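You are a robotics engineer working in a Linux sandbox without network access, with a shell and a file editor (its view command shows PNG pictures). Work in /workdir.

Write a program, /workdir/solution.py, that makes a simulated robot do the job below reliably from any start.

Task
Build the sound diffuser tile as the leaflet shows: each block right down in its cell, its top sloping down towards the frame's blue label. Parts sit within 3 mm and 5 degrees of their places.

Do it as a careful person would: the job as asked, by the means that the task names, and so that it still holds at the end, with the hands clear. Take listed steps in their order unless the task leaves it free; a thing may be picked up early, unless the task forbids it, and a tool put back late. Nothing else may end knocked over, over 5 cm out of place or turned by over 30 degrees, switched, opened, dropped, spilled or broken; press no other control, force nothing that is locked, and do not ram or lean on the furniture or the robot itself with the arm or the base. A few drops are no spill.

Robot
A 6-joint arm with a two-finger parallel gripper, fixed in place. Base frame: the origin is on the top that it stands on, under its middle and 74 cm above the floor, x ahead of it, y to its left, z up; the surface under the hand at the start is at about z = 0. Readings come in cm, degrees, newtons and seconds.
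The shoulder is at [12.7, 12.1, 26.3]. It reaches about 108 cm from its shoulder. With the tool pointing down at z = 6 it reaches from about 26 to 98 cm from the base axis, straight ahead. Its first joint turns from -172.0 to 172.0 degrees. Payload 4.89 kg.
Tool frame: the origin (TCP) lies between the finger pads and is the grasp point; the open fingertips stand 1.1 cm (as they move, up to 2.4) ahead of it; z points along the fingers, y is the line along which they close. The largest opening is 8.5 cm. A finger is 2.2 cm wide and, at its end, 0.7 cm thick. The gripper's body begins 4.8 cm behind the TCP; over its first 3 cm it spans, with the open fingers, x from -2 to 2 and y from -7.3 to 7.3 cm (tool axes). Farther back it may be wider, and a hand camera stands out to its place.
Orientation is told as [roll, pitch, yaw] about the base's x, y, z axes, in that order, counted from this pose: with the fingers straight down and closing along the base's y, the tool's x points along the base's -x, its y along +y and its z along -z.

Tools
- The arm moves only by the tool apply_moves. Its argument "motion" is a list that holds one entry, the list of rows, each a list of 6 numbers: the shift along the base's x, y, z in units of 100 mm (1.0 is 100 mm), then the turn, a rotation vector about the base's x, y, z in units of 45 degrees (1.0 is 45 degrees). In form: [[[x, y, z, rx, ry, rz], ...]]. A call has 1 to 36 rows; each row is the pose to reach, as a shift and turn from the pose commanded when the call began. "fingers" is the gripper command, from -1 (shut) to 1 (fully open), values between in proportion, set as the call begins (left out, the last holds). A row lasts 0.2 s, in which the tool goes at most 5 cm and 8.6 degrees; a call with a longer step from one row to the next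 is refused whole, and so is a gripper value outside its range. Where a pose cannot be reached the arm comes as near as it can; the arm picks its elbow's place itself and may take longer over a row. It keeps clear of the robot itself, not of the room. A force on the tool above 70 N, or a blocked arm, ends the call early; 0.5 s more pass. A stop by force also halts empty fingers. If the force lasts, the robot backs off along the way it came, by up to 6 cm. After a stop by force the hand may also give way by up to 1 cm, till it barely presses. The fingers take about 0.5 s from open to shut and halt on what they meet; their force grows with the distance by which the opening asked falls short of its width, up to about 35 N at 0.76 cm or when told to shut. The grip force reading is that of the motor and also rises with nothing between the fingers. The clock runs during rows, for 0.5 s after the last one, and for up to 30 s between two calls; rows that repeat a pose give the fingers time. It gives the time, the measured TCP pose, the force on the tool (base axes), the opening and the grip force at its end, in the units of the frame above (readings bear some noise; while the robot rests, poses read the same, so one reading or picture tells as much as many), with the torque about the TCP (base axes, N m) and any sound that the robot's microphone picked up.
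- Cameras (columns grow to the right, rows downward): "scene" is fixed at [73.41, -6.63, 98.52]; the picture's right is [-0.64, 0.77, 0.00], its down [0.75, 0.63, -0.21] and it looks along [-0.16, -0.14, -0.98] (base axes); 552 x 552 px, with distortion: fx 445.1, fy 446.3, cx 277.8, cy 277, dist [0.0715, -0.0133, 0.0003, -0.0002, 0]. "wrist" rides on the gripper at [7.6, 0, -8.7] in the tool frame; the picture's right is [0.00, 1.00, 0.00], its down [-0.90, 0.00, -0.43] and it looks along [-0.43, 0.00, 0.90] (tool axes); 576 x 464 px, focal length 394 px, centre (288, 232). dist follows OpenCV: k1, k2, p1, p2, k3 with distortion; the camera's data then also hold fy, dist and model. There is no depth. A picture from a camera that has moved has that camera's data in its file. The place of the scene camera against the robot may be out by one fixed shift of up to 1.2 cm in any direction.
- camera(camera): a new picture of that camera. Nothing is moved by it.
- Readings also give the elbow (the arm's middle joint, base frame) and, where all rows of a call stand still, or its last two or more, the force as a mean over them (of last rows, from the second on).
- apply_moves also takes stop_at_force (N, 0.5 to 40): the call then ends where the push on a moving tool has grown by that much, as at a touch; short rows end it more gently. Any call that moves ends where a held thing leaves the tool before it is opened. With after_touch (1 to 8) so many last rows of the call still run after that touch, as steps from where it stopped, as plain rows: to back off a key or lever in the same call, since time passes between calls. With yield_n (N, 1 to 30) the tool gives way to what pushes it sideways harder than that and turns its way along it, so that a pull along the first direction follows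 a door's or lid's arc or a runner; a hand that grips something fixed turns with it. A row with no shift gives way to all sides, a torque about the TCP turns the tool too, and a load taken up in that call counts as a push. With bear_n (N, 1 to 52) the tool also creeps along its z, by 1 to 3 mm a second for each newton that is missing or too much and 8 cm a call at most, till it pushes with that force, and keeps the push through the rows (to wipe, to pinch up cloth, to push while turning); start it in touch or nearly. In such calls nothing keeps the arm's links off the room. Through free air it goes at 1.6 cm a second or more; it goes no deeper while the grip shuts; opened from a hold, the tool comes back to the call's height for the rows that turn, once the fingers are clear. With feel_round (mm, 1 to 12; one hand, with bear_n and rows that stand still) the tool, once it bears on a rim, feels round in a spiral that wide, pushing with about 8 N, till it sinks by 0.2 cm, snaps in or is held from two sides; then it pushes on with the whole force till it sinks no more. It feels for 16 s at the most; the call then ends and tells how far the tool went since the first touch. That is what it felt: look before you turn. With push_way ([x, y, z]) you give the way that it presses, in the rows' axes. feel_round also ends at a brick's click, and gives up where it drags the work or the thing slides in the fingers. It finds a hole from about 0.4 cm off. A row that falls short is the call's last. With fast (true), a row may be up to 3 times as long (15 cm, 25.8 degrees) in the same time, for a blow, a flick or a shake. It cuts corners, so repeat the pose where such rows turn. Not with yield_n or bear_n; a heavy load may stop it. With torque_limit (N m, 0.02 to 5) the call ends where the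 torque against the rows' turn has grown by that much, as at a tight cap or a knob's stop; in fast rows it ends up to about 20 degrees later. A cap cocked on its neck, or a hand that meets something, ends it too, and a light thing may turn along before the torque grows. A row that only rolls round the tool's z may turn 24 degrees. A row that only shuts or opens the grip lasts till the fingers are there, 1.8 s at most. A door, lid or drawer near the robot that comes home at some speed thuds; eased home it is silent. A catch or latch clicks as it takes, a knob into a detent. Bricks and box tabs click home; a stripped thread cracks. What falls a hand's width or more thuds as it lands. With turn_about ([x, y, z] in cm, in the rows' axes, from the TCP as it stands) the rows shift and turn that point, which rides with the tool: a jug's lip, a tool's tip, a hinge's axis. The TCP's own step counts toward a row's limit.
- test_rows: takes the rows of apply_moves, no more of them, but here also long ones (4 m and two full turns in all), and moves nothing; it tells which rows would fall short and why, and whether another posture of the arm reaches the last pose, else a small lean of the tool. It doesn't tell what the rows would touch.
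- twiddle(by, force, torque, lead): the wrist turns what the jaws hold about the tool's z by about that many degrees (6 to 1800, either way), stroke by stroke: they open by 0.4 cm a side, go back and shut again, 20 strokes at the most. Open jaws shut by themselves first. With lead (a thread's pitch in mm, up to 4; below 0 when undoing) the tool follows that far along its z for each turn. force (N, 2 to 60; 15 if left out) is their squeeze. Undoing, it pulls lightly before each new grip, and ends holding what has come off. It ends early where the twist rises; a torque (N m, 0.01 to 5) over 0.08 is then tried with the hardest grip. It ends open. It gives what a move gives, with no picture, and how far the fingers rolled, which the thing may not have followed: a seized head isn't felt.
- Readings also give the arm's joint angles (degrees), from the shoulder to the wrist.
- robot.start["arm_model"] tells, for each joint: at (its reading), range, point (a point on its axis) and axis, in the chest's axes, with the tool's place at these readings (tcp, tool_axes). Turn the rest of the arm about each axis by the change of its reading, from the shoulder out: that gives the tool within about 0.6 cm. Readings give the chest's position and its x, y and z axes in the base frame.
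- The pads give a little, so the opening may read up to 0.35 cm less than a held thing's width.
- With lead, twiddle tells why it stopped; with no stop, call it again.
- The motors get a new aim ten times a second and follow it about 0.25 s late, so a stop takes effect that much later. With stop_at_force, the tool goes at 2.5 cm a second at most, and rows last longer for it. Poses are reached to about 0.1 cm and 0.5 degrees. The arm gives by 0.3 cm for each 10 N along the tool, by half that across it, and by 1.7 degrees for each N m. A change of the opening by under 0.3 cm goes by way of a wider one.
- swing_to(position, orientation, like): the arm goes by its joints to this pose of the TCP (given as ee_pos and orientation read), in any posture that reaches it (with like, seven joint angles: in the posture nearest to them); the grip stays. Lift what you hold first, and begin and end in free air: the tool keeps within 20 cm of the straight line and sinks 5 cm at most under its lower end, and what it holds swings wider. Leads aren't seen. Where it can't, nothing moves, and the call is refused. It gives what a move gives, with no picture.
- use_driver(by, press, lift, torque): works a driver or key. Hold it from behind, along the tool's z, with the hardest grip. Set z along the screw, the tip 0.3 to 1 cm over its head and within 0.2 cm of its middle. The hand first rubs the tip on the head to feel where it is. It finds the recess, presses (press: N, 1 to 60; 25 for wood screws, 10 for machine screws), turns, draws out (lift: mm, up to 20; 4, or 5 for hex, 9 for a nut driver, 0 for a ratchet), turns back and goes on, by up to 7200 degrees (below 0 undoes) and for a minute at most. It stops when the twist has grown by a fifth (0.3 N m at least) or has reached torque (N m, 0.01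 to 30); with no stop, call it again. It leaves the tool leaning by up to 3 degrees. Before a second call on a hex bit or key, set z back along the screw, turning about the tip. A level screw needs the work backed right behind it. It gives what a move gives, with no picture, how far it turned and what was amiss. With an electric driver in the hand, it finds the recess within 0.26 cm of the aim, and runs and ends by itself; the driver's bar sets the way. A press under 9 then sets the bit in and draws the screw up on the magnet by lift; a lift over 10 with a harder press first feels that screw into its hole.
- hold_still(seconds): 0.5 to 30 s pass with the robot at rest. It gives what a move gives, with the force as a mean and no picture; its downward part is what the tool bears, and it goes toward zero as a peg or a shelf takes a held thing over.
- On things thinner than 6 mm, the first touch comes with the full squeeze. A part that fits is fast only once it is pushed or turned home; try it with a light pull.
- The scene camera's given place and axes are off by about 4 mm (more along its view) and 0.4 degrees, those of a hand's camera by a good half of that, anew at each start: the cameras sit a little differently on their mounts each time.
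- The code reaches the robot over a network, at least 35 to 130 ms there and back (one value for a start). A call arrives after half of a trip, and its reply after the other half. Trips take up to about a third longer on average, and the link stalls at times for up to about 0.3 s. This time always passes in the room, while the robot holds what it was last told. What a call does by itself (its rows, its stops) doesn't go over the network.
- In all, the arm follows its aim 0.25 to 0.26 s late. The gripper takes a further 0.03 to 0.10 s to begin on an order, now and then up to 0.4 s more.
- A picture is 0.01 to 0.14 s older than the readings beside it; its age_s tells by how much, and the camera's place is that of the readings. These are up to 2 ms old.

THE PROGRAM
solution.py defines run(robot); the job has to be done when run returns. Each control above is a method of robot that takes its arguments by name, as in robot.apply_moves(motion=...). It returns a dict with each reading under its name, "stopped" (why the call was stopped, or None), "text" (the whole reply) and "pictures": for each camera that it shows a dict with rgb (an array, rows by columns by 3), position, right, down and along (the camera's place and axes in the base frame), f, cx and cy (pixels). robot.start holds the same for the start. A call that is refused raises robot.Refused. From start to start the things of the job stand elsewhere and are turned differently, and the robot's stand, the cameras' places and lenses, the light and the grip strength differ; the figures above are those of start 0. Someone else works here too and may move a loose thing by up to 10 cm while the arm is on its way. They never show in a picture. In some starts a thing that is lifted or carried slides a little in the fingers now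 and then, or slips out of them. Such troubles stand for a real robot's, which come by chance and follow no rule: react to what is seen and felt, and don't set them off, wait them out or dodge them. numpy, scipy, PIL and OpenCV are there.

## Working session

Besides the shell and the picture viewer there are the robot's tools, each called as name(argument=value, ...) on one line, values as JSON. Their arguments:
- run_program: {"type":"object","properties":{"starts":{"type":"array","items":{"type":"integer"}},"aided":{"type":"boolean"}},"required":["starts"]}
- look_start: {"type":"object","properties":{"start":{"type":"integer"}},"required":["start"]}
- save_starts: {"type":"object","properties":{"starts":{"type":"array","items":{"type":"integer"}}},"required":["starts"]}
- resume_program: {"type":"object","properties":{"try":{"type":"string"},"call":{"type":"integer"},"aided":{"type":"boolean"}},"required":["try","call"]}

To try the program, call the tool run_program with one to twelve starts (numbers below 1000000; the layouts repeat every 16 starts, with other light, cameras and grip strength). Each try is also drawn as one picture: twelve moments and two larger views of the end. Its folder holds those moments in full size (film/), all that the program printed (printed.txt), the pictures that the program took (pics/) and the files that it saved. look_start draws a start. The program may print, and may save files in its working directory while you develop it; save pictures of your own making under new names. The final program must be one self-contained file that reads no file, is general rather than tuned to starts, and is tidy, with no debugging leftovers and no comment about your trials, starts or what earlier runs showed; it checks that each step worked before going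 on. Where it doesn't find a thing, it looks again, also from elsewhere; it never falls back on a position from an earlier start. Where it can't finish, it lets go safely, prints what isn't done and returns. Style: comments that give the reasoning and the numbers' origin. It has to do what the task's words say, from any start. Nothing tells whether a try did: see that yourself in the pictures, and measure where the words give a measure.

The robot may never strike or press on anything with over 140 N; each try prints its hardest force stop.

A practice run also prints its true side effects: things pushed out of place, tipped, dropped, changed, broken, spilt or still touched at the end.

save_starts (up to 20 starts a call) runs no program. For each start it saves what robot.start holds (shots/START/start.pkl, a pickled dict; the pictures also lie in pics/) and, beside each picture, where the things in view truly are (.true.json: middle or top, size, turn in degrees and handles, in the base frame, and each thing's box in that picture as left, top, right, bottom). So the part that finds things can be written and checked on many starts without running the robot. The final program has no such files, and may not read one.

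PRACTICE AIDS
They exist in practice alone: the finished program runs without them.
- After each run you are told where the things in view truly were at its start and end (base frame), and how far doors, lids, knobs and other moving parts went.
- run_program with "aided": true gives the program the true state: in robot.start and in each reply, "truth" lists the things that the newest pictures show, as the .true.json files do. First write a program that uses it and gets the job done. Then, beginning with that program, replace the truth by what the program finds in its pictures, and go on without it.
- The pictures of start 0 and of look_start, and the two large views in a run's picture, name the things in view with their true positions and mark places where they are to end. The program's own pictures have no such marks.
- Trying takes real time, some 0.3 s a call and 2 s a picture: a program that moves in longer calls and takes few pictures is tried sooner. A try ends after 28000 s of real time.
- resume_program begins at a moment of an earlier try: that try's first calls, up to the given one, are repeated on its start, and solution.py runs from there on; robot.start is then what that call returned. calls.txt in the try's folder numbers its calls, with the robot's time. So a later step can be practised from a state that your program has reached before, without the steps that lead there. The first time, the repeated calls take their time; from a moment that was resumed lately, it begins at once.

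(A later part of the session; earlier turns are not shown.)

```bash
cd /workdir; cat src/f_job.py
```

```text
# ---------------------------------------------------------------------------------------------
# The job.

# Forces at which a move ends. The readings' noise is about 1 N, and so is a block's weight.
TOUCH, BUMP, SNAG = 5, 10, 20
PUSH = 12  # seats a block, and is well under what its grip holds by friction
SEATED = 0.25  # a block that stands prouder than this is not right down; the task allows 0.3


class Job:
    """The steps of the work. Each raises a Setback if it sees or feels that it hasn't worked."""

    def __init__(self, robot):
        self.arm, self.bench = Arm(robot), Bench()
        self.held = None  # the block in the fingers, with its pose in the tool's axes
        self.width = 0  # of the grip on it
        self.taken_from = None
        self.sure = False  # whether the bench is known to be as it was last seen

    # Moving and looking.

    def hand(self):
        """Points on the hand and on what it holds, in the tool's axes."""
        points = hand_points(round(self.arm.opening, 1))
        return np.vstack([points, skin(self.held.solid, 1.5)]) if self.held else points

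    def lowest(self, tools):
        return put(tools, self.hand())[..., 2].min(-1)

    def travel(self, *goals):
        """Goes to the first of the goals to which there is a clear way. Down among the things it
        goes by feel, as someone may have moved one."""
        for goal in goals:
            path = route(self.arm.aim, goal, self.hand(), self.bench.solids())
            if path is not None:
                high, low = np.split(path, [1 + np.flatnonzero(self.lowest(path) > SAFE_HEIGHT - 2)[-1]])
                if not self.arm.follow(high) or (len(low) and not self.arm.follow(low, stop_at_force=BUMP)):
                    raise Setback("the block slipped out" if self.lost else "the arm was stopped on its way")
                return
        raise Setback("there is no clear way")

    def look_at(self, target, distance, side):
        """A view of the hand camera; the side is told in the leaflet's axes."""
        arm, bench = self.arm, self.bench
        options = viewpoints(target, distance, bench.leaflet[:3, :3] @ side, arm.aim, self.hand(), bench.solids())
        self.travel(*itertools.islice(options, 16))
        return arm.look()

    def look_at_bench(self, along, wander=0):
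        """A view of the bench in front of the leaflet, or to its side. From 52 cm a picture spans over
        60 cm, the bench's whole depth. With wander, the place and the side are varied."""
        aim, side = RANDOM.uniform(-wander, wander, (2, 3)) * (1, 1, 0)
        return self.look_at(put(self.bench.leaflet, [(along, -19, 3) + 9 * aim])[0], 52, (0, -0.3, 1) + 0.5 * side)

    def look_at_tile(self):
        """Two views from nearly above, so that the tall blocks hide little of the short ones."""
        return [self.look_at(self.bench.frame[:3, 3] + 6 * UP, 30, (side, -0.1, 1)) for side in (0.25, -0.25)]

    def find_frame(self, views):
        """Where the frame roughly is, by its colours: three quarters of them have to agree, or fewer
        with each block that stands in it and hides some. They may hide all of its label, so the search
        also sets out from the last block that isn't white like the leaflet."""
        placed = self.bench.placed
        label = (0, LABEL_WIDTH / 2 - FRAME_Y, RIM), "blue"
        tops = [(cell_pose(cell)[:3, 3] + HEIGHT[kind] * UP, kind) for cell, kind in placed.items() if kind != "white"]
        frame, agrees = max((find_marks(views, tile_marks(placed), *anchor) for anchor in (label, *tops[-1:])),
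                            key=lambda result: result[1])
        return frame if agrees > 0.5 - 0.03 * len(placed) else None

    def fit_frame(self, views, hidden_by=(), reaches=(6, 4, 3, 2, 2), calibrate=False):
        """Where the frame exactly is, by its edges. Even from afar and full of blocks it meets about
        half of them; once it has been moved, a tenth are met by chance."""
        bench = self.bench
        solids = bench.furniture + [block.solid for block in bench.loose] + list(hidden_by)
        spread = ON_BENCH * (0.5, 0.5, 0, 0, 0, 2)
        frame, support = fit_tile(views, bench.frame, bench.placed, solids, spread, reaches, calibrate)
        note("frame", support, (inverse(bench.frame) @ frame)[:2, 3], angle_between(frame, bench.frame))
        if support < 0.35:
            raise Setback("the frame is not where it was")
        bench.frame = frame

    def get_bearings(self):
        """Finds the leaflet in the scene camera's picture. The arm is drawn in and held higher than
        the leaflet, clear of whatever stands on the bench. If it isn't seen, the arm swings aside, and
        the hand camera looks as well."""
        arm, bench = self.arm, self.bench
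        arm.go(way_out(arm.aim, self.hand(), 38), opening=FULL_OPENING)
        swing, views = arm_shape(arm.aim[None])[0][0, 0], []
        for aside in (0, 35, -35, 70, -70):
            path = way_to_lookout(arm.aim, np.clip(swing + aside, -95, 95), self.hand())
            if path is not None:
                arm.follow(path)
            views.append(arm.look("scene"))
            if aside:
                views.append(arm.look())
            bench.leaflet, agrees = find_leaflet(views)
            note("bearings", aside, agrees, bench.leaflet[:2, 3] if agrees else None)
            if agrees > 0.55:
                return
        raise Setback("the leaflet can't be found")

    def seek_frame(self):
        """Looks for the frame with the hand camera, as the leaflet may hide its label from the other."""
        views = []
        for along in (0, 30, -30):
            views.append(self.look_at_bench(along, min(self.bench.caprice / 20, 1)))
            self.bench.frame = self.find_frame(views)
            if self.bench.frame is not None:
                return
        raise Setback("the frame can't be found")

    def calibrate(self):
        """Views of the frame from several sides and distances tell how the hand camera truly sits."""
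        bench = self.bench
        sides = ((34, (-0.4, -0.2, 1)), (30, (0, -0.6, 1)), (30, (0.4, 0, 1)), (25, (0, 0.15, 1)))
        views = [self.look_at(bench.frame[:3, 3] + RIM * UP, distance, side) for distance, side in sides]
        bench.frame = self.find_frame(views)
        if bench.frame is None:
            raise Setback("the frame is not where it was")
        self.fit_frame(views, reaches=(10, 6, 4, 3, 2, 2), calibrate=True)
        if min(tile_agreement([view], bench.frame, {}) for view in views) < 0.3:
            raise Setback("the frame was moved between two views")

    def read_leaflet(self):
        """Reads the map from where the whole sheet fills the picture; from other sides if it glares."""
        bench = self.bench
        for side in ((0, -0.9, 1), (-0.5, -1.2, 1), (0.5, -0.6, 1)):
            view = self.look_at(put(bench.leaflet, [on_sheet(5, 9)])[0], 42, side)
            leaflet, agrees = find_leaflet([view])
            plan = agrees > 0.55 and read_map(view, leaflet)
            note("leaflet", agrees, leaflet[:2, 3], yaw_of(leaflet), plan and "".join(plan.get(c, "-")[0] for c in CELLS))
            if plan:
                bench.leaflet, bench.plan = leaflet, plan
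                return
        raise Setback("the leaflet can't be read")

    def align_scene(self, views):
        """Puts the scene camera's place right by the frame, which the hand camera has measured."""
        bench, rough = self.bench, self.find_frame(views)
        if rough is not None and gap_between(rough, bench.frame) < 3.5:  # its place is good to 2.5 cm
            views[0].camera.error[:3] += (bench.frame - rough)[:3, 3] @ views[0].given[:3, :3]
            fit_tile(views, bench.frame, bench.placed, bench.furniture, np.zeros(6), (3, 2, 2), calibrate=True)
        note("cameras", self.arm.cameras["wrist"].error, views[0].camera.error)

    def survey(self):
        """Looks over the whole bench for the frame and the loose blocks; from other places too, if
        some are missing. The pictures overlap by half, so that each block is seen from two sides."""
        bench, close, far = self.bench, [], []
        for attempt in range(3):
            nearer_end = np.copysign(30 + 3 * attempt, (inverse(bench.leaflet) @ self.arm.aim)[0, 3])
            for along in (nearer_end, 0, -nearer_end):
                close.append(self.look_at_bench(along, min(attempt + bench.caprice / 20, 1)))
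                if along:  # at either end, the arm hides another part of the scene camera's picture
                    far.append(self.arm.look("scene"))
            bench.views, bench.loose = close + far, []
            frame = self.find_frame(close)
            if frame is not None:
                bench.frame = frame
                self.fit_frame(close, reaches=(8, 6, 4, 3, 2, 2))
                self.align_scene(far)
                missing = bench.find_blocks()
                note("survey", missing, len(bench.clutter), [(b.kind[0], *b.middle.round(1), round(yaw_of(b.pose)), round(b.pose[2, 2], 2)) for b in bench.loose])
                if not missing or (attempt and bench.due not in missing):
                    return
        if frame is None:
            raise Setback("the frame can't be found")

    def check_strays(self):
        """A block that slipped out over its cell may have dropped right in. The survey only tells that
        it is about there, so a close look decides."""
        bench = self.bench
        for block, cell in itertools.product(list(bench.loose), bench.open_cells()):
            if block.kind == bench.plan[cell] and gap_between(block.pose, bench.frame @ cell_pose(cell)) < 1:
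                views = self.look_at_tile()
                bench.loose.remove(block)
                if bench.is_seated(cell, views):
                    bench.placed[cell] = block.kind
                else:
                    bench.loose.append(block)

    # Handling.

    def examine(self, block):
        """A close look at a block. False if it stands so differently that the grip must be planned
        anew. All views of it decide how it lies and slopes; the close one gives its exact place."""
        bench, view = self.bench, self.arm.look()
        block.views.append(view)
        fit = bench.block_fit(block.kind, block.views, block.middle, block)
        # A shaded side can lose its colour and mislead the search, so the expected place gets its own guesses.
        starts = [fit.any_pose(block.middle)[0], *quarter_turns(block.pose)]
        where, overall = fit.best_of(starts, freedom(block.kind, starts[0]), reaches=(8, 4, 3, 2, 2))
        fit = bench.block_fit(block.kind, [view], block.middle, block)
        where, quality = fit.polish(where, fit.middle(where), freedom(block.kind, where), (8, 4, 3, 2, 2))
        note("examine", block.kind, overall, quality, gap_between(where, block.pose), angle_between(where, block.pose), where[2, 2], where[2, 3])
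        if min(overall, quality) < POOR_FIT:
            raise Setback(f"a {block.kind} block is not where it was")
        # Half of the fingers' play, and of what the pads square up as they shut.
        as_planned = gap_between(where, block.pose) < 0.5 and angle_between(where, block.pose) < 5
        block.pose = where
        return as_planned

    def take(self, block, grip):
        """Grips a block and lifts it clear of a cell's depth. It comes back empty-handed if the block
        turns out to stand otherwise than planned."""
        arm, bench = self.arm, self.bench
        self.travel(backed_off(block.pose @ grip.pose, HOVER))
        if not self.examine(block):
            return
        tool = block.pose @ grip.pose
        arm.go(backed_off(tool, HOVER - 1), opening=grip.width + 2 * grip.play)
        if not arm.go(tool, 0.5, stop_at_force=TOUCH):
            raise Setback("the fingers met something")
        # Someone may have moved the block while the hand came down.
        fit = bench.block_fit(block.kind, [arm.look()], block.middle, block)
        spread = ON_BENCH * (0.3, 0.3, 0, 0, 0, 2)
        where, quality = fit.polish(block.pose, pose(block.middle), spread, (8, 4, 3, 2, 2))
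        note("before closing", quality, gap_between(where, block.pose), (arm.tool - tool)[:3, 3])
        if quality < HIDDEN_FIT:
            raise Setback(f"a {block.kind} block is not where it was")
        arm.grip(0)
        if abs(arm.opening - grip.width) > 0.5:  # the pads give by up to 0.35 cm
            raise Setback("the grip failed")
        bench.remove(block)
        self.held, self.width, self.taken_from = Block(block.kind, inverse(arm.tool) @ where), grip.width, where
        if not arm.go(raised(arm.aim, 3.5), 1.0):
            raise Setback("the block was lost in lifting it")

    @property
    def lost(self):
        """Whether the fingers have shut where a block should be."""
        return self.held is not None and abs(self.arm.opening - self.width) > 1.0

    def check_hold(self):
        """Measures how the block sits in the fingers. Gives the view."""
        view = self.arm.look()
        if self.lost:
            raise Setback("the block slipped out")
        where = view.tool @ self.held.pose
        found, quality = BlockFit(self.held.kind, [view], where[:3, 3], [], []).in_fingers(where, view.tool)
        note("hold", quality, (inverse(view.tool @ pose((0, 0, 1.2))) @ found @ inverse(where) @ view.tool @ pose((0, 0, 1.2)))[:3, 3], angle_between(found, where))
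        if quality > HIDDEN_FIT:
            self.held.pose = inverse(view.tool) @ found
        elif self.sure:
            raise Setback("the block in the fingers can't be made out")
        return view

    def carried(self):
        """The held block, in the base frame."""
        return Block(self.held.kind, self.arm.tool @ self.held.pose)

    def current_grip(self):
        return Grip(inverse(self.held.pose), self.width)

    def let_go(self, play):
        """Opens by no more than there is room for, and backs off along the fingers."""
        self.arm.grip(self.arm.opening + 2 * play)
        self.held = None
        self.arm.go(backed_off(self.arm.aim, HOVER), 1.5)

    def set_in(self, cell):
        """Lowers the held block into its cell and presses it home. The cell is only 1.6 mm wider than
        the block, and the arm is good to about 1 mm, so on the rim the hand feels round for the cell."""
        arm, bench, kind = self.arm, self.bench, self.held.kind
        neighbours = [other for at, other in bench.placed.items() if abs(np.subtract(at, cell)).max() < 2]
        above = max([RIM - FLOOR] + [HEIGHT[other] + RISE for other in neighbours]) + 1.5

        def seat(height=0.0):
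            return raised(bench.frame @ cell_pose(cell) @ inverse(self.held.pose), height)

        def proud():
            return self.carried().pose[2, 3] - FLOOR

        def press(**feeling):
            if proud() < RIM - FLOOR + 0.3 and not self.lost:  # never on top of a neighbour
                arm.follow([arm.aim] * 9, bear_n=PUSH, push_way=[0, 0, -1], **feeling)
                note("  push", feeling, proud(), arm.force)

        self.travel(seat(above))
        for _ in range(4):
            view = self.check_hold()
            self.fit_frame([view], [self.carried().solid])
            if not bench.fits_cell(kind, self.current_grip(), bench.frame @ cell_pose(cell), bench.solids(), 0):
                note('no fit', room(seat(), hand_points(5.5), bench.solids()), arm_shape(seat()[None])[0])
                return  # it has slid so that the hand has no room; another place is found for it
            # Slowly over the last stretch, as a stop by force comes a quarter of a second late.
            start, rim = seat(above - 0.5), seat(RIM - FLOOR + 0.4)
            arm.follow([*straight(arm.aim, start, 0.5), start, *straight(start, rim, 0.5),
                        *straight(rim, seat(-0.3), 0.25)], stop_at_force=TOUCH)
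            note("  first", proud(), (inverse(bench.frame @ cell_pose(cell)) @ self.carried().pose)[:2, 3], arm.force)
            press()
            if proud() > SEATED:
                press(feel_round=4)
            note("in", cell, proud(), arm.force)
            if self.lost:
                raise Setback("the block slipped out")
            if proud() < 2 * SEATED:  # so deep in, the rest is the error of the hold; the camera will tell
                self.let_go(NARROW_PLAY)
                view = arm.look()
                self.fit_frame([view], [put(bench.frame @ cell_pose(cell), block_shape(kind))])
                if not (bench.is_seated(cell, [view]) or bench.is_seated(cell, self.look_at_tile())):
                    raise Setback("the block doesn't sit right in its cell")
                bench.placed[cell] = kind
                return
            arm.go(raised(arm.aim, above - proud()), 1.0)
        raise Setback("the block doesn't go into its cell")

    def set_down(self, goal):
        """Lowers the held block till it touches the bench. Where it touches early, it has slid."""
        arm, kind = self.arm, self.held.kind
        self.travel(raised(goal @ inverse(self.held.pose), 4))
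        for _ in range(3):
            self.check_hold()
            tool = goal @ inverse(self.held.pose)
            if room(tool, hand_points(self.width), []) < 0.1:
                return
            near = raised(tool, 0.8)
            arm.follow([*straight(arm.aim, near, 0.5), *straight(near, raised(tool, -0.5), 0.2)], stop_at_force=TOUCH)
            note("down", gap_between(self.carried().pose, goal), arm.force)
            if self.lost:
                raise Setback("the block slipped out")
            if gap_between(self.carried().pose, goal) < 0.6:
                self.let_go(WIDE_PLAY)
                self.bench.loose.append(Block(kind, goal))
                self.examine(self.bench.loose[-1])
                return
            arm.go(raised(arm.aim, 3), 1.0)
        raise Setback("the block doesn't reach the bench")

    def pull_frame(self):
        """Draws the frame out from the leaflet's riser by its wall, just as far as the hand needs."""
        arm, bench = self.arm, self.bench
        goal = bench.better_frame_pose()
        swept = put(straight(bench.frame, goal, 1.0), FRAME_SHAPE)
        note("pull", gap_between(goal, bench.frame), angle_between(goal, bench.frame))
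        for block in bench.loose:
            if min(distance_to(solid, skin(block.solid, 1.0)).min() for solid in swept) < 0.6:
                move = bench.move_aside(block, bench.ways_to_take(block), swept)
                if not move:
                    raise Setback("a block is in the frame's way")
                self.carry_out(move)
                return
        grip = bench.wall_grip(goal)
        self.travel(raised(bench.frame @ grip, HOVER))
        self.fit_frame([arm.look()])
        arm.go(raised(bench.frame @ grip, HOVER - 1), opening=WALL_OPENING)
        if not arm.go(bench.frame @ grip, 0.5, stop_at_force=TOUCH):
            raise Setback("the fingers met something")
        self.fit_frame([arm.look()])
        arm.grip(0)
        pulled = abs(arm.opening - WALL) < 0.4 and arm.go(goal @ grip, 0.4, stop_at_force=SNAG)
        self.let_go(0.8)
        if not pulled:
            raise Setback("the frame didn't come along")
        bench.frame = goal
        self.fit_frame([arm.look()], reaches=(12, 8, 4, 3, 2, 2))

    def carry_out(self, move):
        if not self.held:
            self.take(move.block, move.grip)
        if self.held and move.cell:
            self.set_in(move.cell)
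        elif self.held:
            self.set_down(move.goal)

    def place_held(self):
        """Finds a place for a block that is still in the hand. After a setback that is the bench,
        so that it isn't carried about while the robot looks round."""
        bench = self.bench
        self.check_hold()
        block, ways = self.carried(), [self.current_grip()]
        move = self.sure and block.kind == bench.due and bench.move_to_cell(block, ways, 0)
        self.carry_out(move or bench.move_aside(block, ways) or Move(block, ways[0], self.taken_from, None))

    def inspect(self):
        """A last look at the whole tile, which also takes the hand clear of it. A block that is in
        doubt gets a look from straight above, where its neighbours hide none of its top."""
        bench, views = self.bench, self.look_at_tile()
        self.fit_frame(views)
        for cell in list(bench.placed):
            above = (bench.frame @ cell_pose(cell))[:3, 3] + 6 * UP
            if not (bench.is_seated(cell, views) or bench.is_seated(cell, [self.look_at(above, 30, UP)])):
                del bench.placed[cell]
                raise Setback("a block no longer sits right in its cell")

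    def step(self):
        """Does the next thing that is needed. True when the tile is built."""
        bench = self.bench
        if self.held:
            self.place_held()
        elif not bench.plan:
            self.get_bearings()
            self.seek_frame()
            self.calibrate()
            self.read_leaflet()
        elif not self.sure:
            self.survey()
            self.check_strays()
            self.sure = True
        elif not bench.open_cells():
            self.inspect()
            return True
        elif not bench.frame_has_room(bench.frame):
            self.pull_frame()
        else:
            self.carry_out(bench.next_move())
        return False

    def back_away(self):
        """After a setback: frees the fingers unless they hold a block, and gets them up from the work."""
        arm = self.arm
        if self.held and not self.lost:
            arm.go(way_out(arm.aim, self.hand(), 4), 1.0)
            return
        self.held = None
        if self.lowest(arm.aim) < SAFE_HEIGHT:
            if arm.squeezing and arm.opening > 0.5:
                arm.grip(arm.opening + 2 * NARROW_PLAY)
            way = backed_off(arm.aim, np.arange(1, HOVER + 1))
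            arm.follow([arm.aim, *way[reachable(way)]])
            arm.go(way_out(arm.aim, self.hand(), SAFE_HEIGHT))
        arm.grip(FULL_OPENING)

    def build(self):
        """Goes on as long as blocks keep getting into the tile. A block usually takes one step, and
        up to eight if it falls and has to be stood up again; 36 allow for that several times over."""
        bench, steps, most = self.bench, 0, 0
        while steps < 36:
            steps += 1
            try:
                if self.step():
                    return True
            except Setback as reason:
                print(f"Looking again: {reason}.")
                note("SETBACK", reason, self.arm.reply["stopped"], self.arm.tool[:3, 3], self.arm.reply["text"].replace("\n", " | ") if "stopped on" in str(reason) and not self.arm.reply["stopped"] else "")
                self.sure = False
                bench.caprice += 0 if self.lost else 10  # a slip is chance, and no fault of the plan
                self.back_away()
            if len(bench.placed) > most:
                steps, most, bench.caprice = 0, len(bench.placed), 0
        return False

    def give_up(self):
        """Lowers a block that is still held till it touches, lets go and gets clear."""
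        if self.held and not self.lost:
            self.arm.go(raised(self.arm.aim, -self.lowest(self.arm.aim)), 0.5, stop_at_force=TOUCH)
            self.let_go(NARROW_PLAY)
        self.back_away()


def run(robot):
    job = Job(robot)
    if job.build():
        print("The tile is built.")
        return
    job.give_up()
    bench = job.bench
    if not bench.plan:
        print("Not done: the leaflet wasn't read, so no block is set in.")
    for row, column in bench.open_cells():
        print(f"Not done: the {bench.plan[row, column]} block in row {row + 1}, column {column + 1} of the map.")
    if bench.plan and not bench.open_cells():
        print("Not done: the last check of the tile.")
```

```bash
cd /workdir; cat src/a_geometry.py src/b_robot.py src/d_arm.py
```

```text
"""Builds the sound diffuser tile that the leaflet shows.

The robot finds the leaflet, reads its map, finds the frame and the blocks, and pulls the frame
clear of the leaflet's riser if the hand has no room there. Then it sets the blocks in, in the
leaflet's order (short to tall, which also leaves the fingers room above the neighbours).
Each block is looked at before it is gripped, in the fingers, and in its cell. Whenever a step
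doesn't work, the robot backs away, looks over the whole bench and plans anew.

Lengths are in cm, angles in degrees, forces in N; a pose is a 4 x 4 matrix in the base frame.
"""
import itertools
from collections import namedtuple
from functools import lru_cache

import cv2
import numpy as np
from scipy.spatial.transform import Rotation

# ---------------------------------------------------------------------------------------------
# Sizes of the things, measured in close pictures of the hand camera.

# A block's origin is the middle of its foot; its top slopes down towards its own -y.
# The kinds are listed in the order of the leaflet's steps.
HEIGHT = {"yellow": 3.65, "teal": 6.15, "white": 8.65, "red": 11.15}  # at the top's middle
SIDE = 4.46
RISE = 0.87  # from the top's middle to its high edge

# The frame's origin is the middle of its underside; its label lies on its own -y wall.
COLUMNS, ROWS = 4, 3
PITCH, CELL, WALL = 4.87, 4.62, 1.16
RIM, DIVIDER, FLOOR = 2.6, 2.52, 1.1  # heights of the outer wall, the dividers and the cells' floor
FRAME_X, FRAME_Y = 10.78, 8.35  # half of its length and width
LABEL_X, LABEL_WIDTH = 5.95, 0.9

# The leaflet's origin is on the bench under the middle of the sheet's lower edge; y runs back.
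SHEET_FOOT, SHEET_LEAN = 7.2, np.radians(60)
MAP_MIDDLE, MAP_PITCH = (12.6, 6.3), 3.0  # the "from above" map, along and up the sheet

UP = np.array([0.0, 0.0, 1.0])
RANDOM = np.random.default_rng(0)  # for the searches and for varying a plan that has failed


class Setback(Exception):
    """A step did not work; the robot looks again and plans anew."""


# ---------------------------------------------------------------------------------------------
# Geometry. Every solid is convex and has eight corners in the order of box().

FACES = np.array([(0, 3, 2, 1), (4, 5, 6, 7), (0, 1, 5, 4), (1, 2, 6, 5), (2, 3, 7, 6), (3, 0, 4, 7)])
EDGES = np.array([(0, 1), (1, 2), (2, 3), (3, 0), (4, 5), (5, 6), (6, 7), (7, 4),
                  (0, 4), (1, 5), (2, 6), (3, 7)])
# +1 where a face runs along an edge, -1 where it runs against it.
FACE_EDGES = np.array([[((a, b) in ring) - ((b, a) in ring) for a, b in EDGES]
                       for ring in (list(zip(face, np.roll(face, -1))) for face in FACES)])


def pose(shift=(0, 0, 0), turn=(0, 0, 0)):
    """One pose or many, from shifts and rotation vectors."""
    shift, turn = np.broadcast_arrays(np.asarray(shift, float), np.asarray(turn, float))
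    result = np.zeros(shift.shape[:-1] + (4, 4))
    turns = Rotation.from_rotvec(turn.reshape(-1, 3).copy(), degrees=True).as_matrix()
    result[..., :3, :3] = turns.reshape(shift.shape[:-1] + (3, 3))
    result[..., :3, 3] = shift
    result[..., 3, 3] = 1
    return result


def pose_of_axes(position, x, y, z):
    result = pose(position)
    result[:3, :3] = Rotation.from_matrix(np.column_stack([x, y, z])).as_matrix()
    return result


def flat_pose(x, y, yaw):
    """One pose or many on the bench."""
    x, y, yaw = np.broadcast_arrays(x, y, yaw)
    return pose(np.stack([x, y, 0 * x], -1), yaw[..., None] * UP)


def inverse(where):
    return np.linalg.inv(where)


def put(where, points):
    """Points given in a pose's own axes, in the base frame."""
    return np.asarray(points) @ np.swapaxes(where[..., :3, :3], -1, -2) + where[..., None, :3, 3]


def turn_of(where):
    return Rotation.from_matrix(where[..., :3, :3]).as_rotvec(degrees=True)


def yaw_of(where):
    return np.degrees(np.arctan2(where[1, 0], where[0, 0]))


def angle_between(a, b):
    return np.linalg.norm(turn_of(a @ inverse(b)))


def gap_between(a, b):
    return np.linalg.norm(a[:3, 3] - b[:3, 3])


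def raised(where, height):
    return pose(np.multiply.outer(height, UP)) @ where


def varied(where, change, pivot):
    """The pose after a change (shift, turn) that is told in the axes of the pose `pivot`."""
    return pivot @ pose(change[..., :3], change[..., 3:]) @ inverse(pivot) @ where


def between(start, end, shares):
    """One pose or many on the straight way from one pose to another."""
    poses = pose(turn=np.multiply.outer(shares, turn_of(end @ inverse(start)))) @ start
    poses[..., :3, 3] = start[:3, 3] + np.multiply.outer(shares, (end - start)[:3, 3])
    return poses


def unit(vectors):
    return vectors / np.maximum(np.linalg.norm(vectors, axis=-1, keepdims=True), 1e-9)


def lattice(*axes):
    """Rows with every combination of the given values."""
    return np.stack(np.meshgrid(*axes, indexing="ij"), -1).reshape(-1, len(axes))


def box(x, y, z):
    """The corners of the box with these three spans."""
    ring = ((x[0], y[0]), (x[1], y[0]), (x[1], y[1]), (x[0], y[1]))
    return np.array([(a, b, c) for c in z for a, b in ring], float)


def planes(solid):
    """Outward normals and offsets of a solid's faces."""
    corner = solid[FACES]
    normals = unit(np.cross(corner[:, 2] - corner[:, 0], corner[:, 3] - corner[:, 1]))
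    return normals, (normals * corner[:, 0]).sum(1)


def distance_to(solid, points):
    """Below zero inside the solid; outside it never more than the true distance."""
    normals, offsets = planes(solid)
    return (points @ normals.T - offsets).max(-1)


def hides(solid, points, eye, margin):
    """Which points' lines of sight pass through the solid, grown by the margin."""
    normals, offsets = planes(solid)
    a, b = points @ normals.T - offsets - margin, eye @ normals.T - offsets - margin
    crossing = a / np.where(a == b, 1e-9, a - b)
    enters = np.where(a > 0, np.where(b > 0, 2, crossing), 0).max(1)
    leaves = np.where((a <= 0) & (b > 0), crossing, 1).min(1)
    return enters < leaves


def skin(solid, spacing):
    """Points spread over a solid's faces."""
    points = []
    for a, b, c, d in solid[FACES]:
        s, t = (np.linspace(0, 1, int(np.linalg.norm(side) / spacing) + 2) for side in (b - a, d - a))
        s, t = lattice(s, t).T[..., None]
        points.append((a * (1 - s) + b * s) * (1 - t) + (d * (1 - s) + c * s) * t)
    return np.unique(np.concatenate(points).round(3), axis=0)


def along_lines(starts, ends, spacing=0.4, end_gap=0.4):
    """Points on straight edges, short of their corners, each with its edge's direction."""
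    points, directions = [], []
    for a, b in zip(starts, ends):
        length = np.linalg.norm(b - a)
        steps = np.linspace(end_gap, length - end_gap, int((length - 2 * end_gap) / spacing) + 2)
        points.append(a + steps[:, None] * unit(b - a))
        directions.append(np.tile(unit(b - a), (len(steps), 1)))
    return np.concatenate(points), np.concatenate(directions)


# ---------------------------------------------------------------------------------------------
# The things.

@lru_cache
def block_shape(kind):
    shape = box((-SIDE / 2, SIDE / 2), (-SIDE / 2, SIDE / 2), (0, HEIGHT[kind]))
    shape[4:, 2] += RISE * np.sign(shape[4:, 1])
    return shape


@lru_cache
def resting_poses(kind):
    """The block lying on each of its faces with its middle over the origin; upright comes first."""
    shape, poses = block_shape(kind), []
    for normal in planes(shape)[0]:
        lying = pose(turn=Rotation.align_vectors([-UP], [normal])[0].as_rotvec(degrees=True))
        corners = put(lying, shape)
        poses.append(pose(-np.r_[corners.mean(0)[:2], corners[:, 2].min()]) @ lying)
    return poses


def quarter_turns(where):
    """The poses of a block that differ from this one only by the way it slopes."""
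    return where @ pose(turn=np.outer((0, 90, 180, 270), UP))


def cell_pose(cell):
    """Where a block belongs in the frame. Cells are (row, column) as on the leaflet's map."""
    row, column = cell
    return pose(((column - (COLUMNS - 1) / 2) * PITCH, ((ROWS - 1) / 2 - row) * PITCH, FLOOR))


def on_sheet(along, up):
    """A point of the sheet, in the leaflet's axes."""
    return np.array([along, up * np.cos(SHEET_LEAN), SHEET_FOOT + up * np.sin(SHEET_LEAN)])


def on_map(cell):
    """Where the sheet shows that cell."""
    x, y = cell_pose(cell)[:2, 3] * MAP_PITCH / PITCH + MAP_MIDDLE
    return x, y


CELLS = list(itertools.product(range(ROWS), range(COLUMNS)))
FRAME_SHAPE = box((-FRAME_X, FRAME_X), (-FRAME_Y, FRAME_Y), (0, RIM))
# The riser juts 1.2 cm out from under the 42 x 30 cm sheet, which may stand 2 degrees askew on it
# (0.8 cm at its ends). The wall is about 19 cm behind the sheet's foot.
RISER_SHAPE = box((-22.5, 22.5), (-2.0, 20), (0, SHEET_FOOT))
SHEET_SHAPE = box((-21, 21), (0, 20), (SHEET_FOOT, on_sheet(0, 30.5)[2]))
SHEET_SHAPE[4:6, 1] = on_sheet(0, 30.5)[1]
WALL_SHAPE = box((-200, 200), (17, 60), (0, 200))
# Other jobs' leaflets stand along the same wall, from about 55 cm to either side.
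NEIGHBOUR_SHAPES = [box(x, (-3, 20), (0, 35)) for x in ((-200, -53), (53, 200))]


class Block:
    """A block as the robot believes it to lie."""

    def __init__(self, kind, where, views=()):
        self.kind, self.pose = kind, where
        self.views = list(views)  # the pictures that show it where it is now

    @property
    def solid(self):
        return put(self.pose, block_shape(self.kind))

    @property
    def middle(self):
        return self.solid.mean(0)


# ---------------------------------------------------------------------------------------------
# The robot's shape and kinematics. Link lengths are those of robot.start["arm_model"].

SHOULDER = np.array([6.0, 0.0, 26.3])
UPPER_ARM, FOREARM, WRIST_LINK, TOOL_LENGTH = 42.5, 39.2, 10.0, 24.2
UPPER_ARM_ASIDE, FOREARM_ASIDE, WRIST_ASIDE = 13.8, 0.7, 13.4  # from the first joint's axis
# The joints' ranges, less a few degrees. The elbow stays bent and the wrist off its singularities.
JOINT_LOW = np.array([-165, -90, 14, -60, 20, -171])
JOINT_HIGH = np.array([165, 108, 161, 268, 160, 171])
# The robot's own stand, as the scene camera shows it: a plate with a post on one corner.
PLATE = box((-13.3, 14.3), (-22, 12.5), (0, 10.1))
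POST, POST_RADIUS = np.array([-9.5, -17.3]), 3.4  # with the 0.8 cm that the arm refuses to enter
POST_HEAD = box((-9, 9), (-9, 9), (82, 100)) + np.r_[POST, 0]  # where test_rows says the arm would meet it

# From the robot's description; the shapes of the fingers are read off the hand camera's picture.
TOOL_DOWN = np.diag([-1.0, 1.0, -1.0, 1.0])
CAMERA_ON_TOOL = pose((7.57, 0, -8.655), (0, -25.5, 0)) @ pose(turn=(0, 0, 90))
FULL_OPENING = 8.5


def fingertip(opening):
    """How far the tips stand ahead of the TCP: each finger swings on a link of 5.75 cm."""
    return np.sqrt(5.75 ** 2 - (opening / 2 - 0.57) ** 2) - 3.3


def finger_solids(opening):
    """Pad, knuckle and linkage of both fingers, in the tool's axes."""
    tip, inner = fingertip(opening), opening / 2
    pad = box((-1.1, 1.1), (inner, inner + 0.8), (tip - 3.8, tip))
    pad[2:4, 1] += 0.7
    knuckle = box((-1.5, 1.5), (inner, inner + 3.1), (tip - 5.6, tip - 3.6))
    knuckle[6:8, 1] -= 1.4
    linkage = box((-2, 2), (0, max(inner + 3.1, 6.6)), (-9.5, tip - 5.6))
    linkage[4:6, 2] = -6.3
    return [put(pose(turn=(0, 0, turn)), part) for part in (pad, knuckle, linkage) for turn in (0, 180)]


@lru_cache
def hand_points(opening):
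    """Points on the fingers, the gripper's body, the camera and its bracket."""
    rest = [box((-3.8, 3.8), (-4.2, 4.2), (-14, -6.3)), box((3.8, 7.5), (-1.5, 1.5), (-14, -9)),
            put(CAMERA_ON_TOOL, box((-2.4, 2.4), (-2.4, 2.4), (-2.8, 0.5)))]
    return np.concatenate([skin(solid, 1.0) for solid in finger_solids(opening)]
                          + [skin(solid, 1.6) for solid in rest])


def arm_shape(tools):
    """Joint angles (NaN beyond reach) for many tool poses, and balls that fill the arm's links."""
    x, z = tools[:, :3, 0], tools[:, :3, 2]
    wrist = tools[:, :3, 3] - TOOL_LENGTH * z - SHOULDER

    def dot(a, b):
        return (a * b).sum(-1, keepdims=True)

    with np.errstate(invalid="ignore"):
        swing = (np.arctan2(wrist[:, 1:2], wrist[:, :1])
                 - np.arcsin(WRIST_ASIDE / np.linalg.norm(wrist[:, :2], axis=1, keepdims=True)))
        ahead = np.hstack([np.cos(swing), np.sin(swing), 0 * swing])
        left = np.cross(UP, ahead)
        pitch = np.arctan2(-dot(z, ahead), -z[:, 2:])
        link = ahead * np.cos(pitch) - UP * np.sin(pitch)
        reach = wrist - WRIST_LINK * link - WRIST_ASIDE * left
        bend = np.arccos((dot(reach, reach) - UPPER_ARM ** 2 - FOREARM ** 2) / (2 * UPPER_ARM * FOREARM))
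    lean = (np.arctan2(dot(reach, ahead), reach[:, 2:])
            - np.arctan2(FOREARM * np.sin(bend), UPPER_ARM + FOREARM * np.cos(bend)))
    roll = np.arctan2(dot(np.cross(x, link), z), -dot(link, x))
    joints = np.degrees(np.hstack([swing, lean, bend, lean + bend - pitch,
                                   np.arccos(dot(z, left).clip(-1, 1)), roll]))

    elbow = UPPER_ARM * (ahead * np.sin(lean) + UP * np.cos(lean))
    fore = unit(reach - elbow)
    # From, to, radius and number of balls: upper arm, elbow, forearm, its two housings, wrist and flange.
    links = ((UPPER_ARM_ASIDE * left, elbow + UPPER_ARM_ASIDE * left, 6.5, 9),
             (elbow + 2.5 * left, elbow + 7 * left, 7.7, 2),
             (elbow + FOREARM_ASIDE * left, reach + FOREARM_ASIDE * left, 4.2, 12),
             (elbow, elbow + 10 * fore, 5.2, 3),
             (reach - 5.5 * fore - 2.3 * left, reach + 2.2 * fore - left, 4.6, 3),
             (reach + 2.0 * left, reach + WRIST_ASIDE * left, 5.2, 4),
             (wrist - WRIST_LINK * link, wrist, 5.2, 3),
             (wrist - 2.0 * z, wrist + 10 * z, 5.0, 4))
    balls = np.concatenate([a[:, None] + np.linspace(0, 1, count)[:, None] * (b - a)[:, None]
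                            for a, b, _, count in links], axis=1)
    radii = np.concatenate([[radius] * count for _, _, radius, count in links])
    return joints, balls + SHOULDER, radii


def tools_at(joints):
    """The tool's poses at rows of joint angles."""
    swing, lean, bend, wrist, side, roll = np.radians(joints).T[..., None]
    ahead = np.hstack([np.cos(swing), np.sin(swing), 0 * swing])
    left = np.cross(UP, ahead)

    def tipped(angle):
        return ahead * np.sin(angle) + UP * np.cos(angle)

    link = tipped(lean + bend - wrist + np.pi / 2)
    z = np.cross(left, link) * np.sin(side) + left * np.cos(side)
    x = np.cross(link, z) * np.sin(roll) - link * np.cos(roll)
    tools = pose(SHOULDER + UPPER_ARM * tipped(lean) + FOREARM * tipped(lean + bend) + WRIST_LINK * link
                 + WRIST_ASIDE * left + TOOL_LENGTH * z)
    tools[:, :3, :3] = np.stack([x, np.cross(z, x), z], -1)
    return tools


def reachable(tools, spare=0):
    """Which tool poses keep all joints within range, with so many degrees to spare."""
    joints = arm_shape(tools)[0]
    return ((joints > JOINT_LOW + spare) & (joints < JOINT_HIGH - spare)).all(1)


def straight(start, end, step=3.0):
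    """Poses along the straight way, without its start; a row may go 5 cm and 8.6 degrees."""
    count = int(max(gap_between(start, end) / step, angle_between(start, end) / 8)) + 1
    return between(start, end, np.linspace(0, 1, count + 1)[1:])


def by_joints(start, end):
    """The way on which all joints turn evenly, so that none is wound past its limit. It is cut into
    steps of 3.5 cm or 7.5 degrees, a little under what a row may go."""
    first, last = arm_shape(np.array([start, end]))[0]
    fine = tools_at(np.linspace(first, last, 800))
    rows = np.maximum(np.linalg.norm(np.diff(fine[:, :3, 3], axis=0), axis=1) / 3.5,
                      np.linalg.norm(turn_of(fine[1:] @ inverse(fine[:-1])), axis=1) / 7.5).cumsum()
    return fine[1 + np.searchsorted(rows, np.linspace(0, rows[-1], int(rows[-1]) + 2)[1:]).clip(0, 798)]


# ---------------------------------------------------------------------------------------------
# Driving the robot.

class Arm:
    """Moves the tool by poses in the base frame, and keeps the last readings."""

    def __init__(self, robot):
        self.robot = robot
        self.cameras = {"scene": Camera(0.9), "wrist": Camera(0.3)}  # their places' errors, as described
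        self._read(robot.start)
        self.squeezing = False
        # Rows count from the pose last commanded, which no reading gives. After a push it lies some
        # millimetres off the measured one, so it is taken as a running mean of readings in free air.
        self.aim, self.readings = self.tool, 1

    def _read(self, reply):
        turn = Rotation.from_euler("xyz", reply["orientation"], degrees=True).as_rotvec(degrees=True)
        self.tool = pose(reply["ee_pos"], turn) @ TOOL_DOWN
        self.opening = reply["gripper_width"]
        self.force = np.array(reply.get("mean force", reply["contact_force"]))

    def follow(self, path, opening=None, **options):
        """Runs the tool through these poses and lets it settle. False if it didn't get there."""
        path = np.array([*path, path[-1]])
        if opening is not None:
            options["fingers"] = float(np.clip(2 * opening / FULL_OPENING - 1, -1, 1))
            self.squeezing = opening == 0
        # Twenty rows turn by under 180 degrees, so their rotation vectors stay unambiguous.
        for part in np.array_split(path, (len(path) + 19) // 20):
            rows = np.hstack([(part - self.aim)[:, :3, 3] / 10, turn_of(part @ inverse(self.aim)) / 45])
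            try:
                reply = self.robot.apply_moves(motion=[rows.tolist()], **options)
            except self.robot.Refused as refusal:
                print(f"A move was refused: {refusal}")
                return False
            self._read(reply)
            self.aim = part[-1]
            # A push ends wherever it ends. Otherwise the arm gives by far less than a centimetre.
            if reply["stopped"] or "bear_n" in options or gap_between(self.tool, self.aim) > 1.2:
                self.aim, self.readings = self.tool, 0
                return False
        if np.linalg.norm(self.force) < 2:  # no more than noise and a block's weight
            self.readings += 1
            self.aim = between(self.aim, self.tool, 1 / self.readings)
        return True

    def go(self, goal, step=3.0, **options):
        return self.follow(straight(self.aim, goal, step), **options)

    def grip(self, opening):
        self.follow([self.aim], opening)

    def look(self, name="wrist"):
        picture = self.robot.camera(camera=name)["pictures"][name]
        return View(picture, self.cameras[name], self.tool, self.opening, name == "wrist")
```

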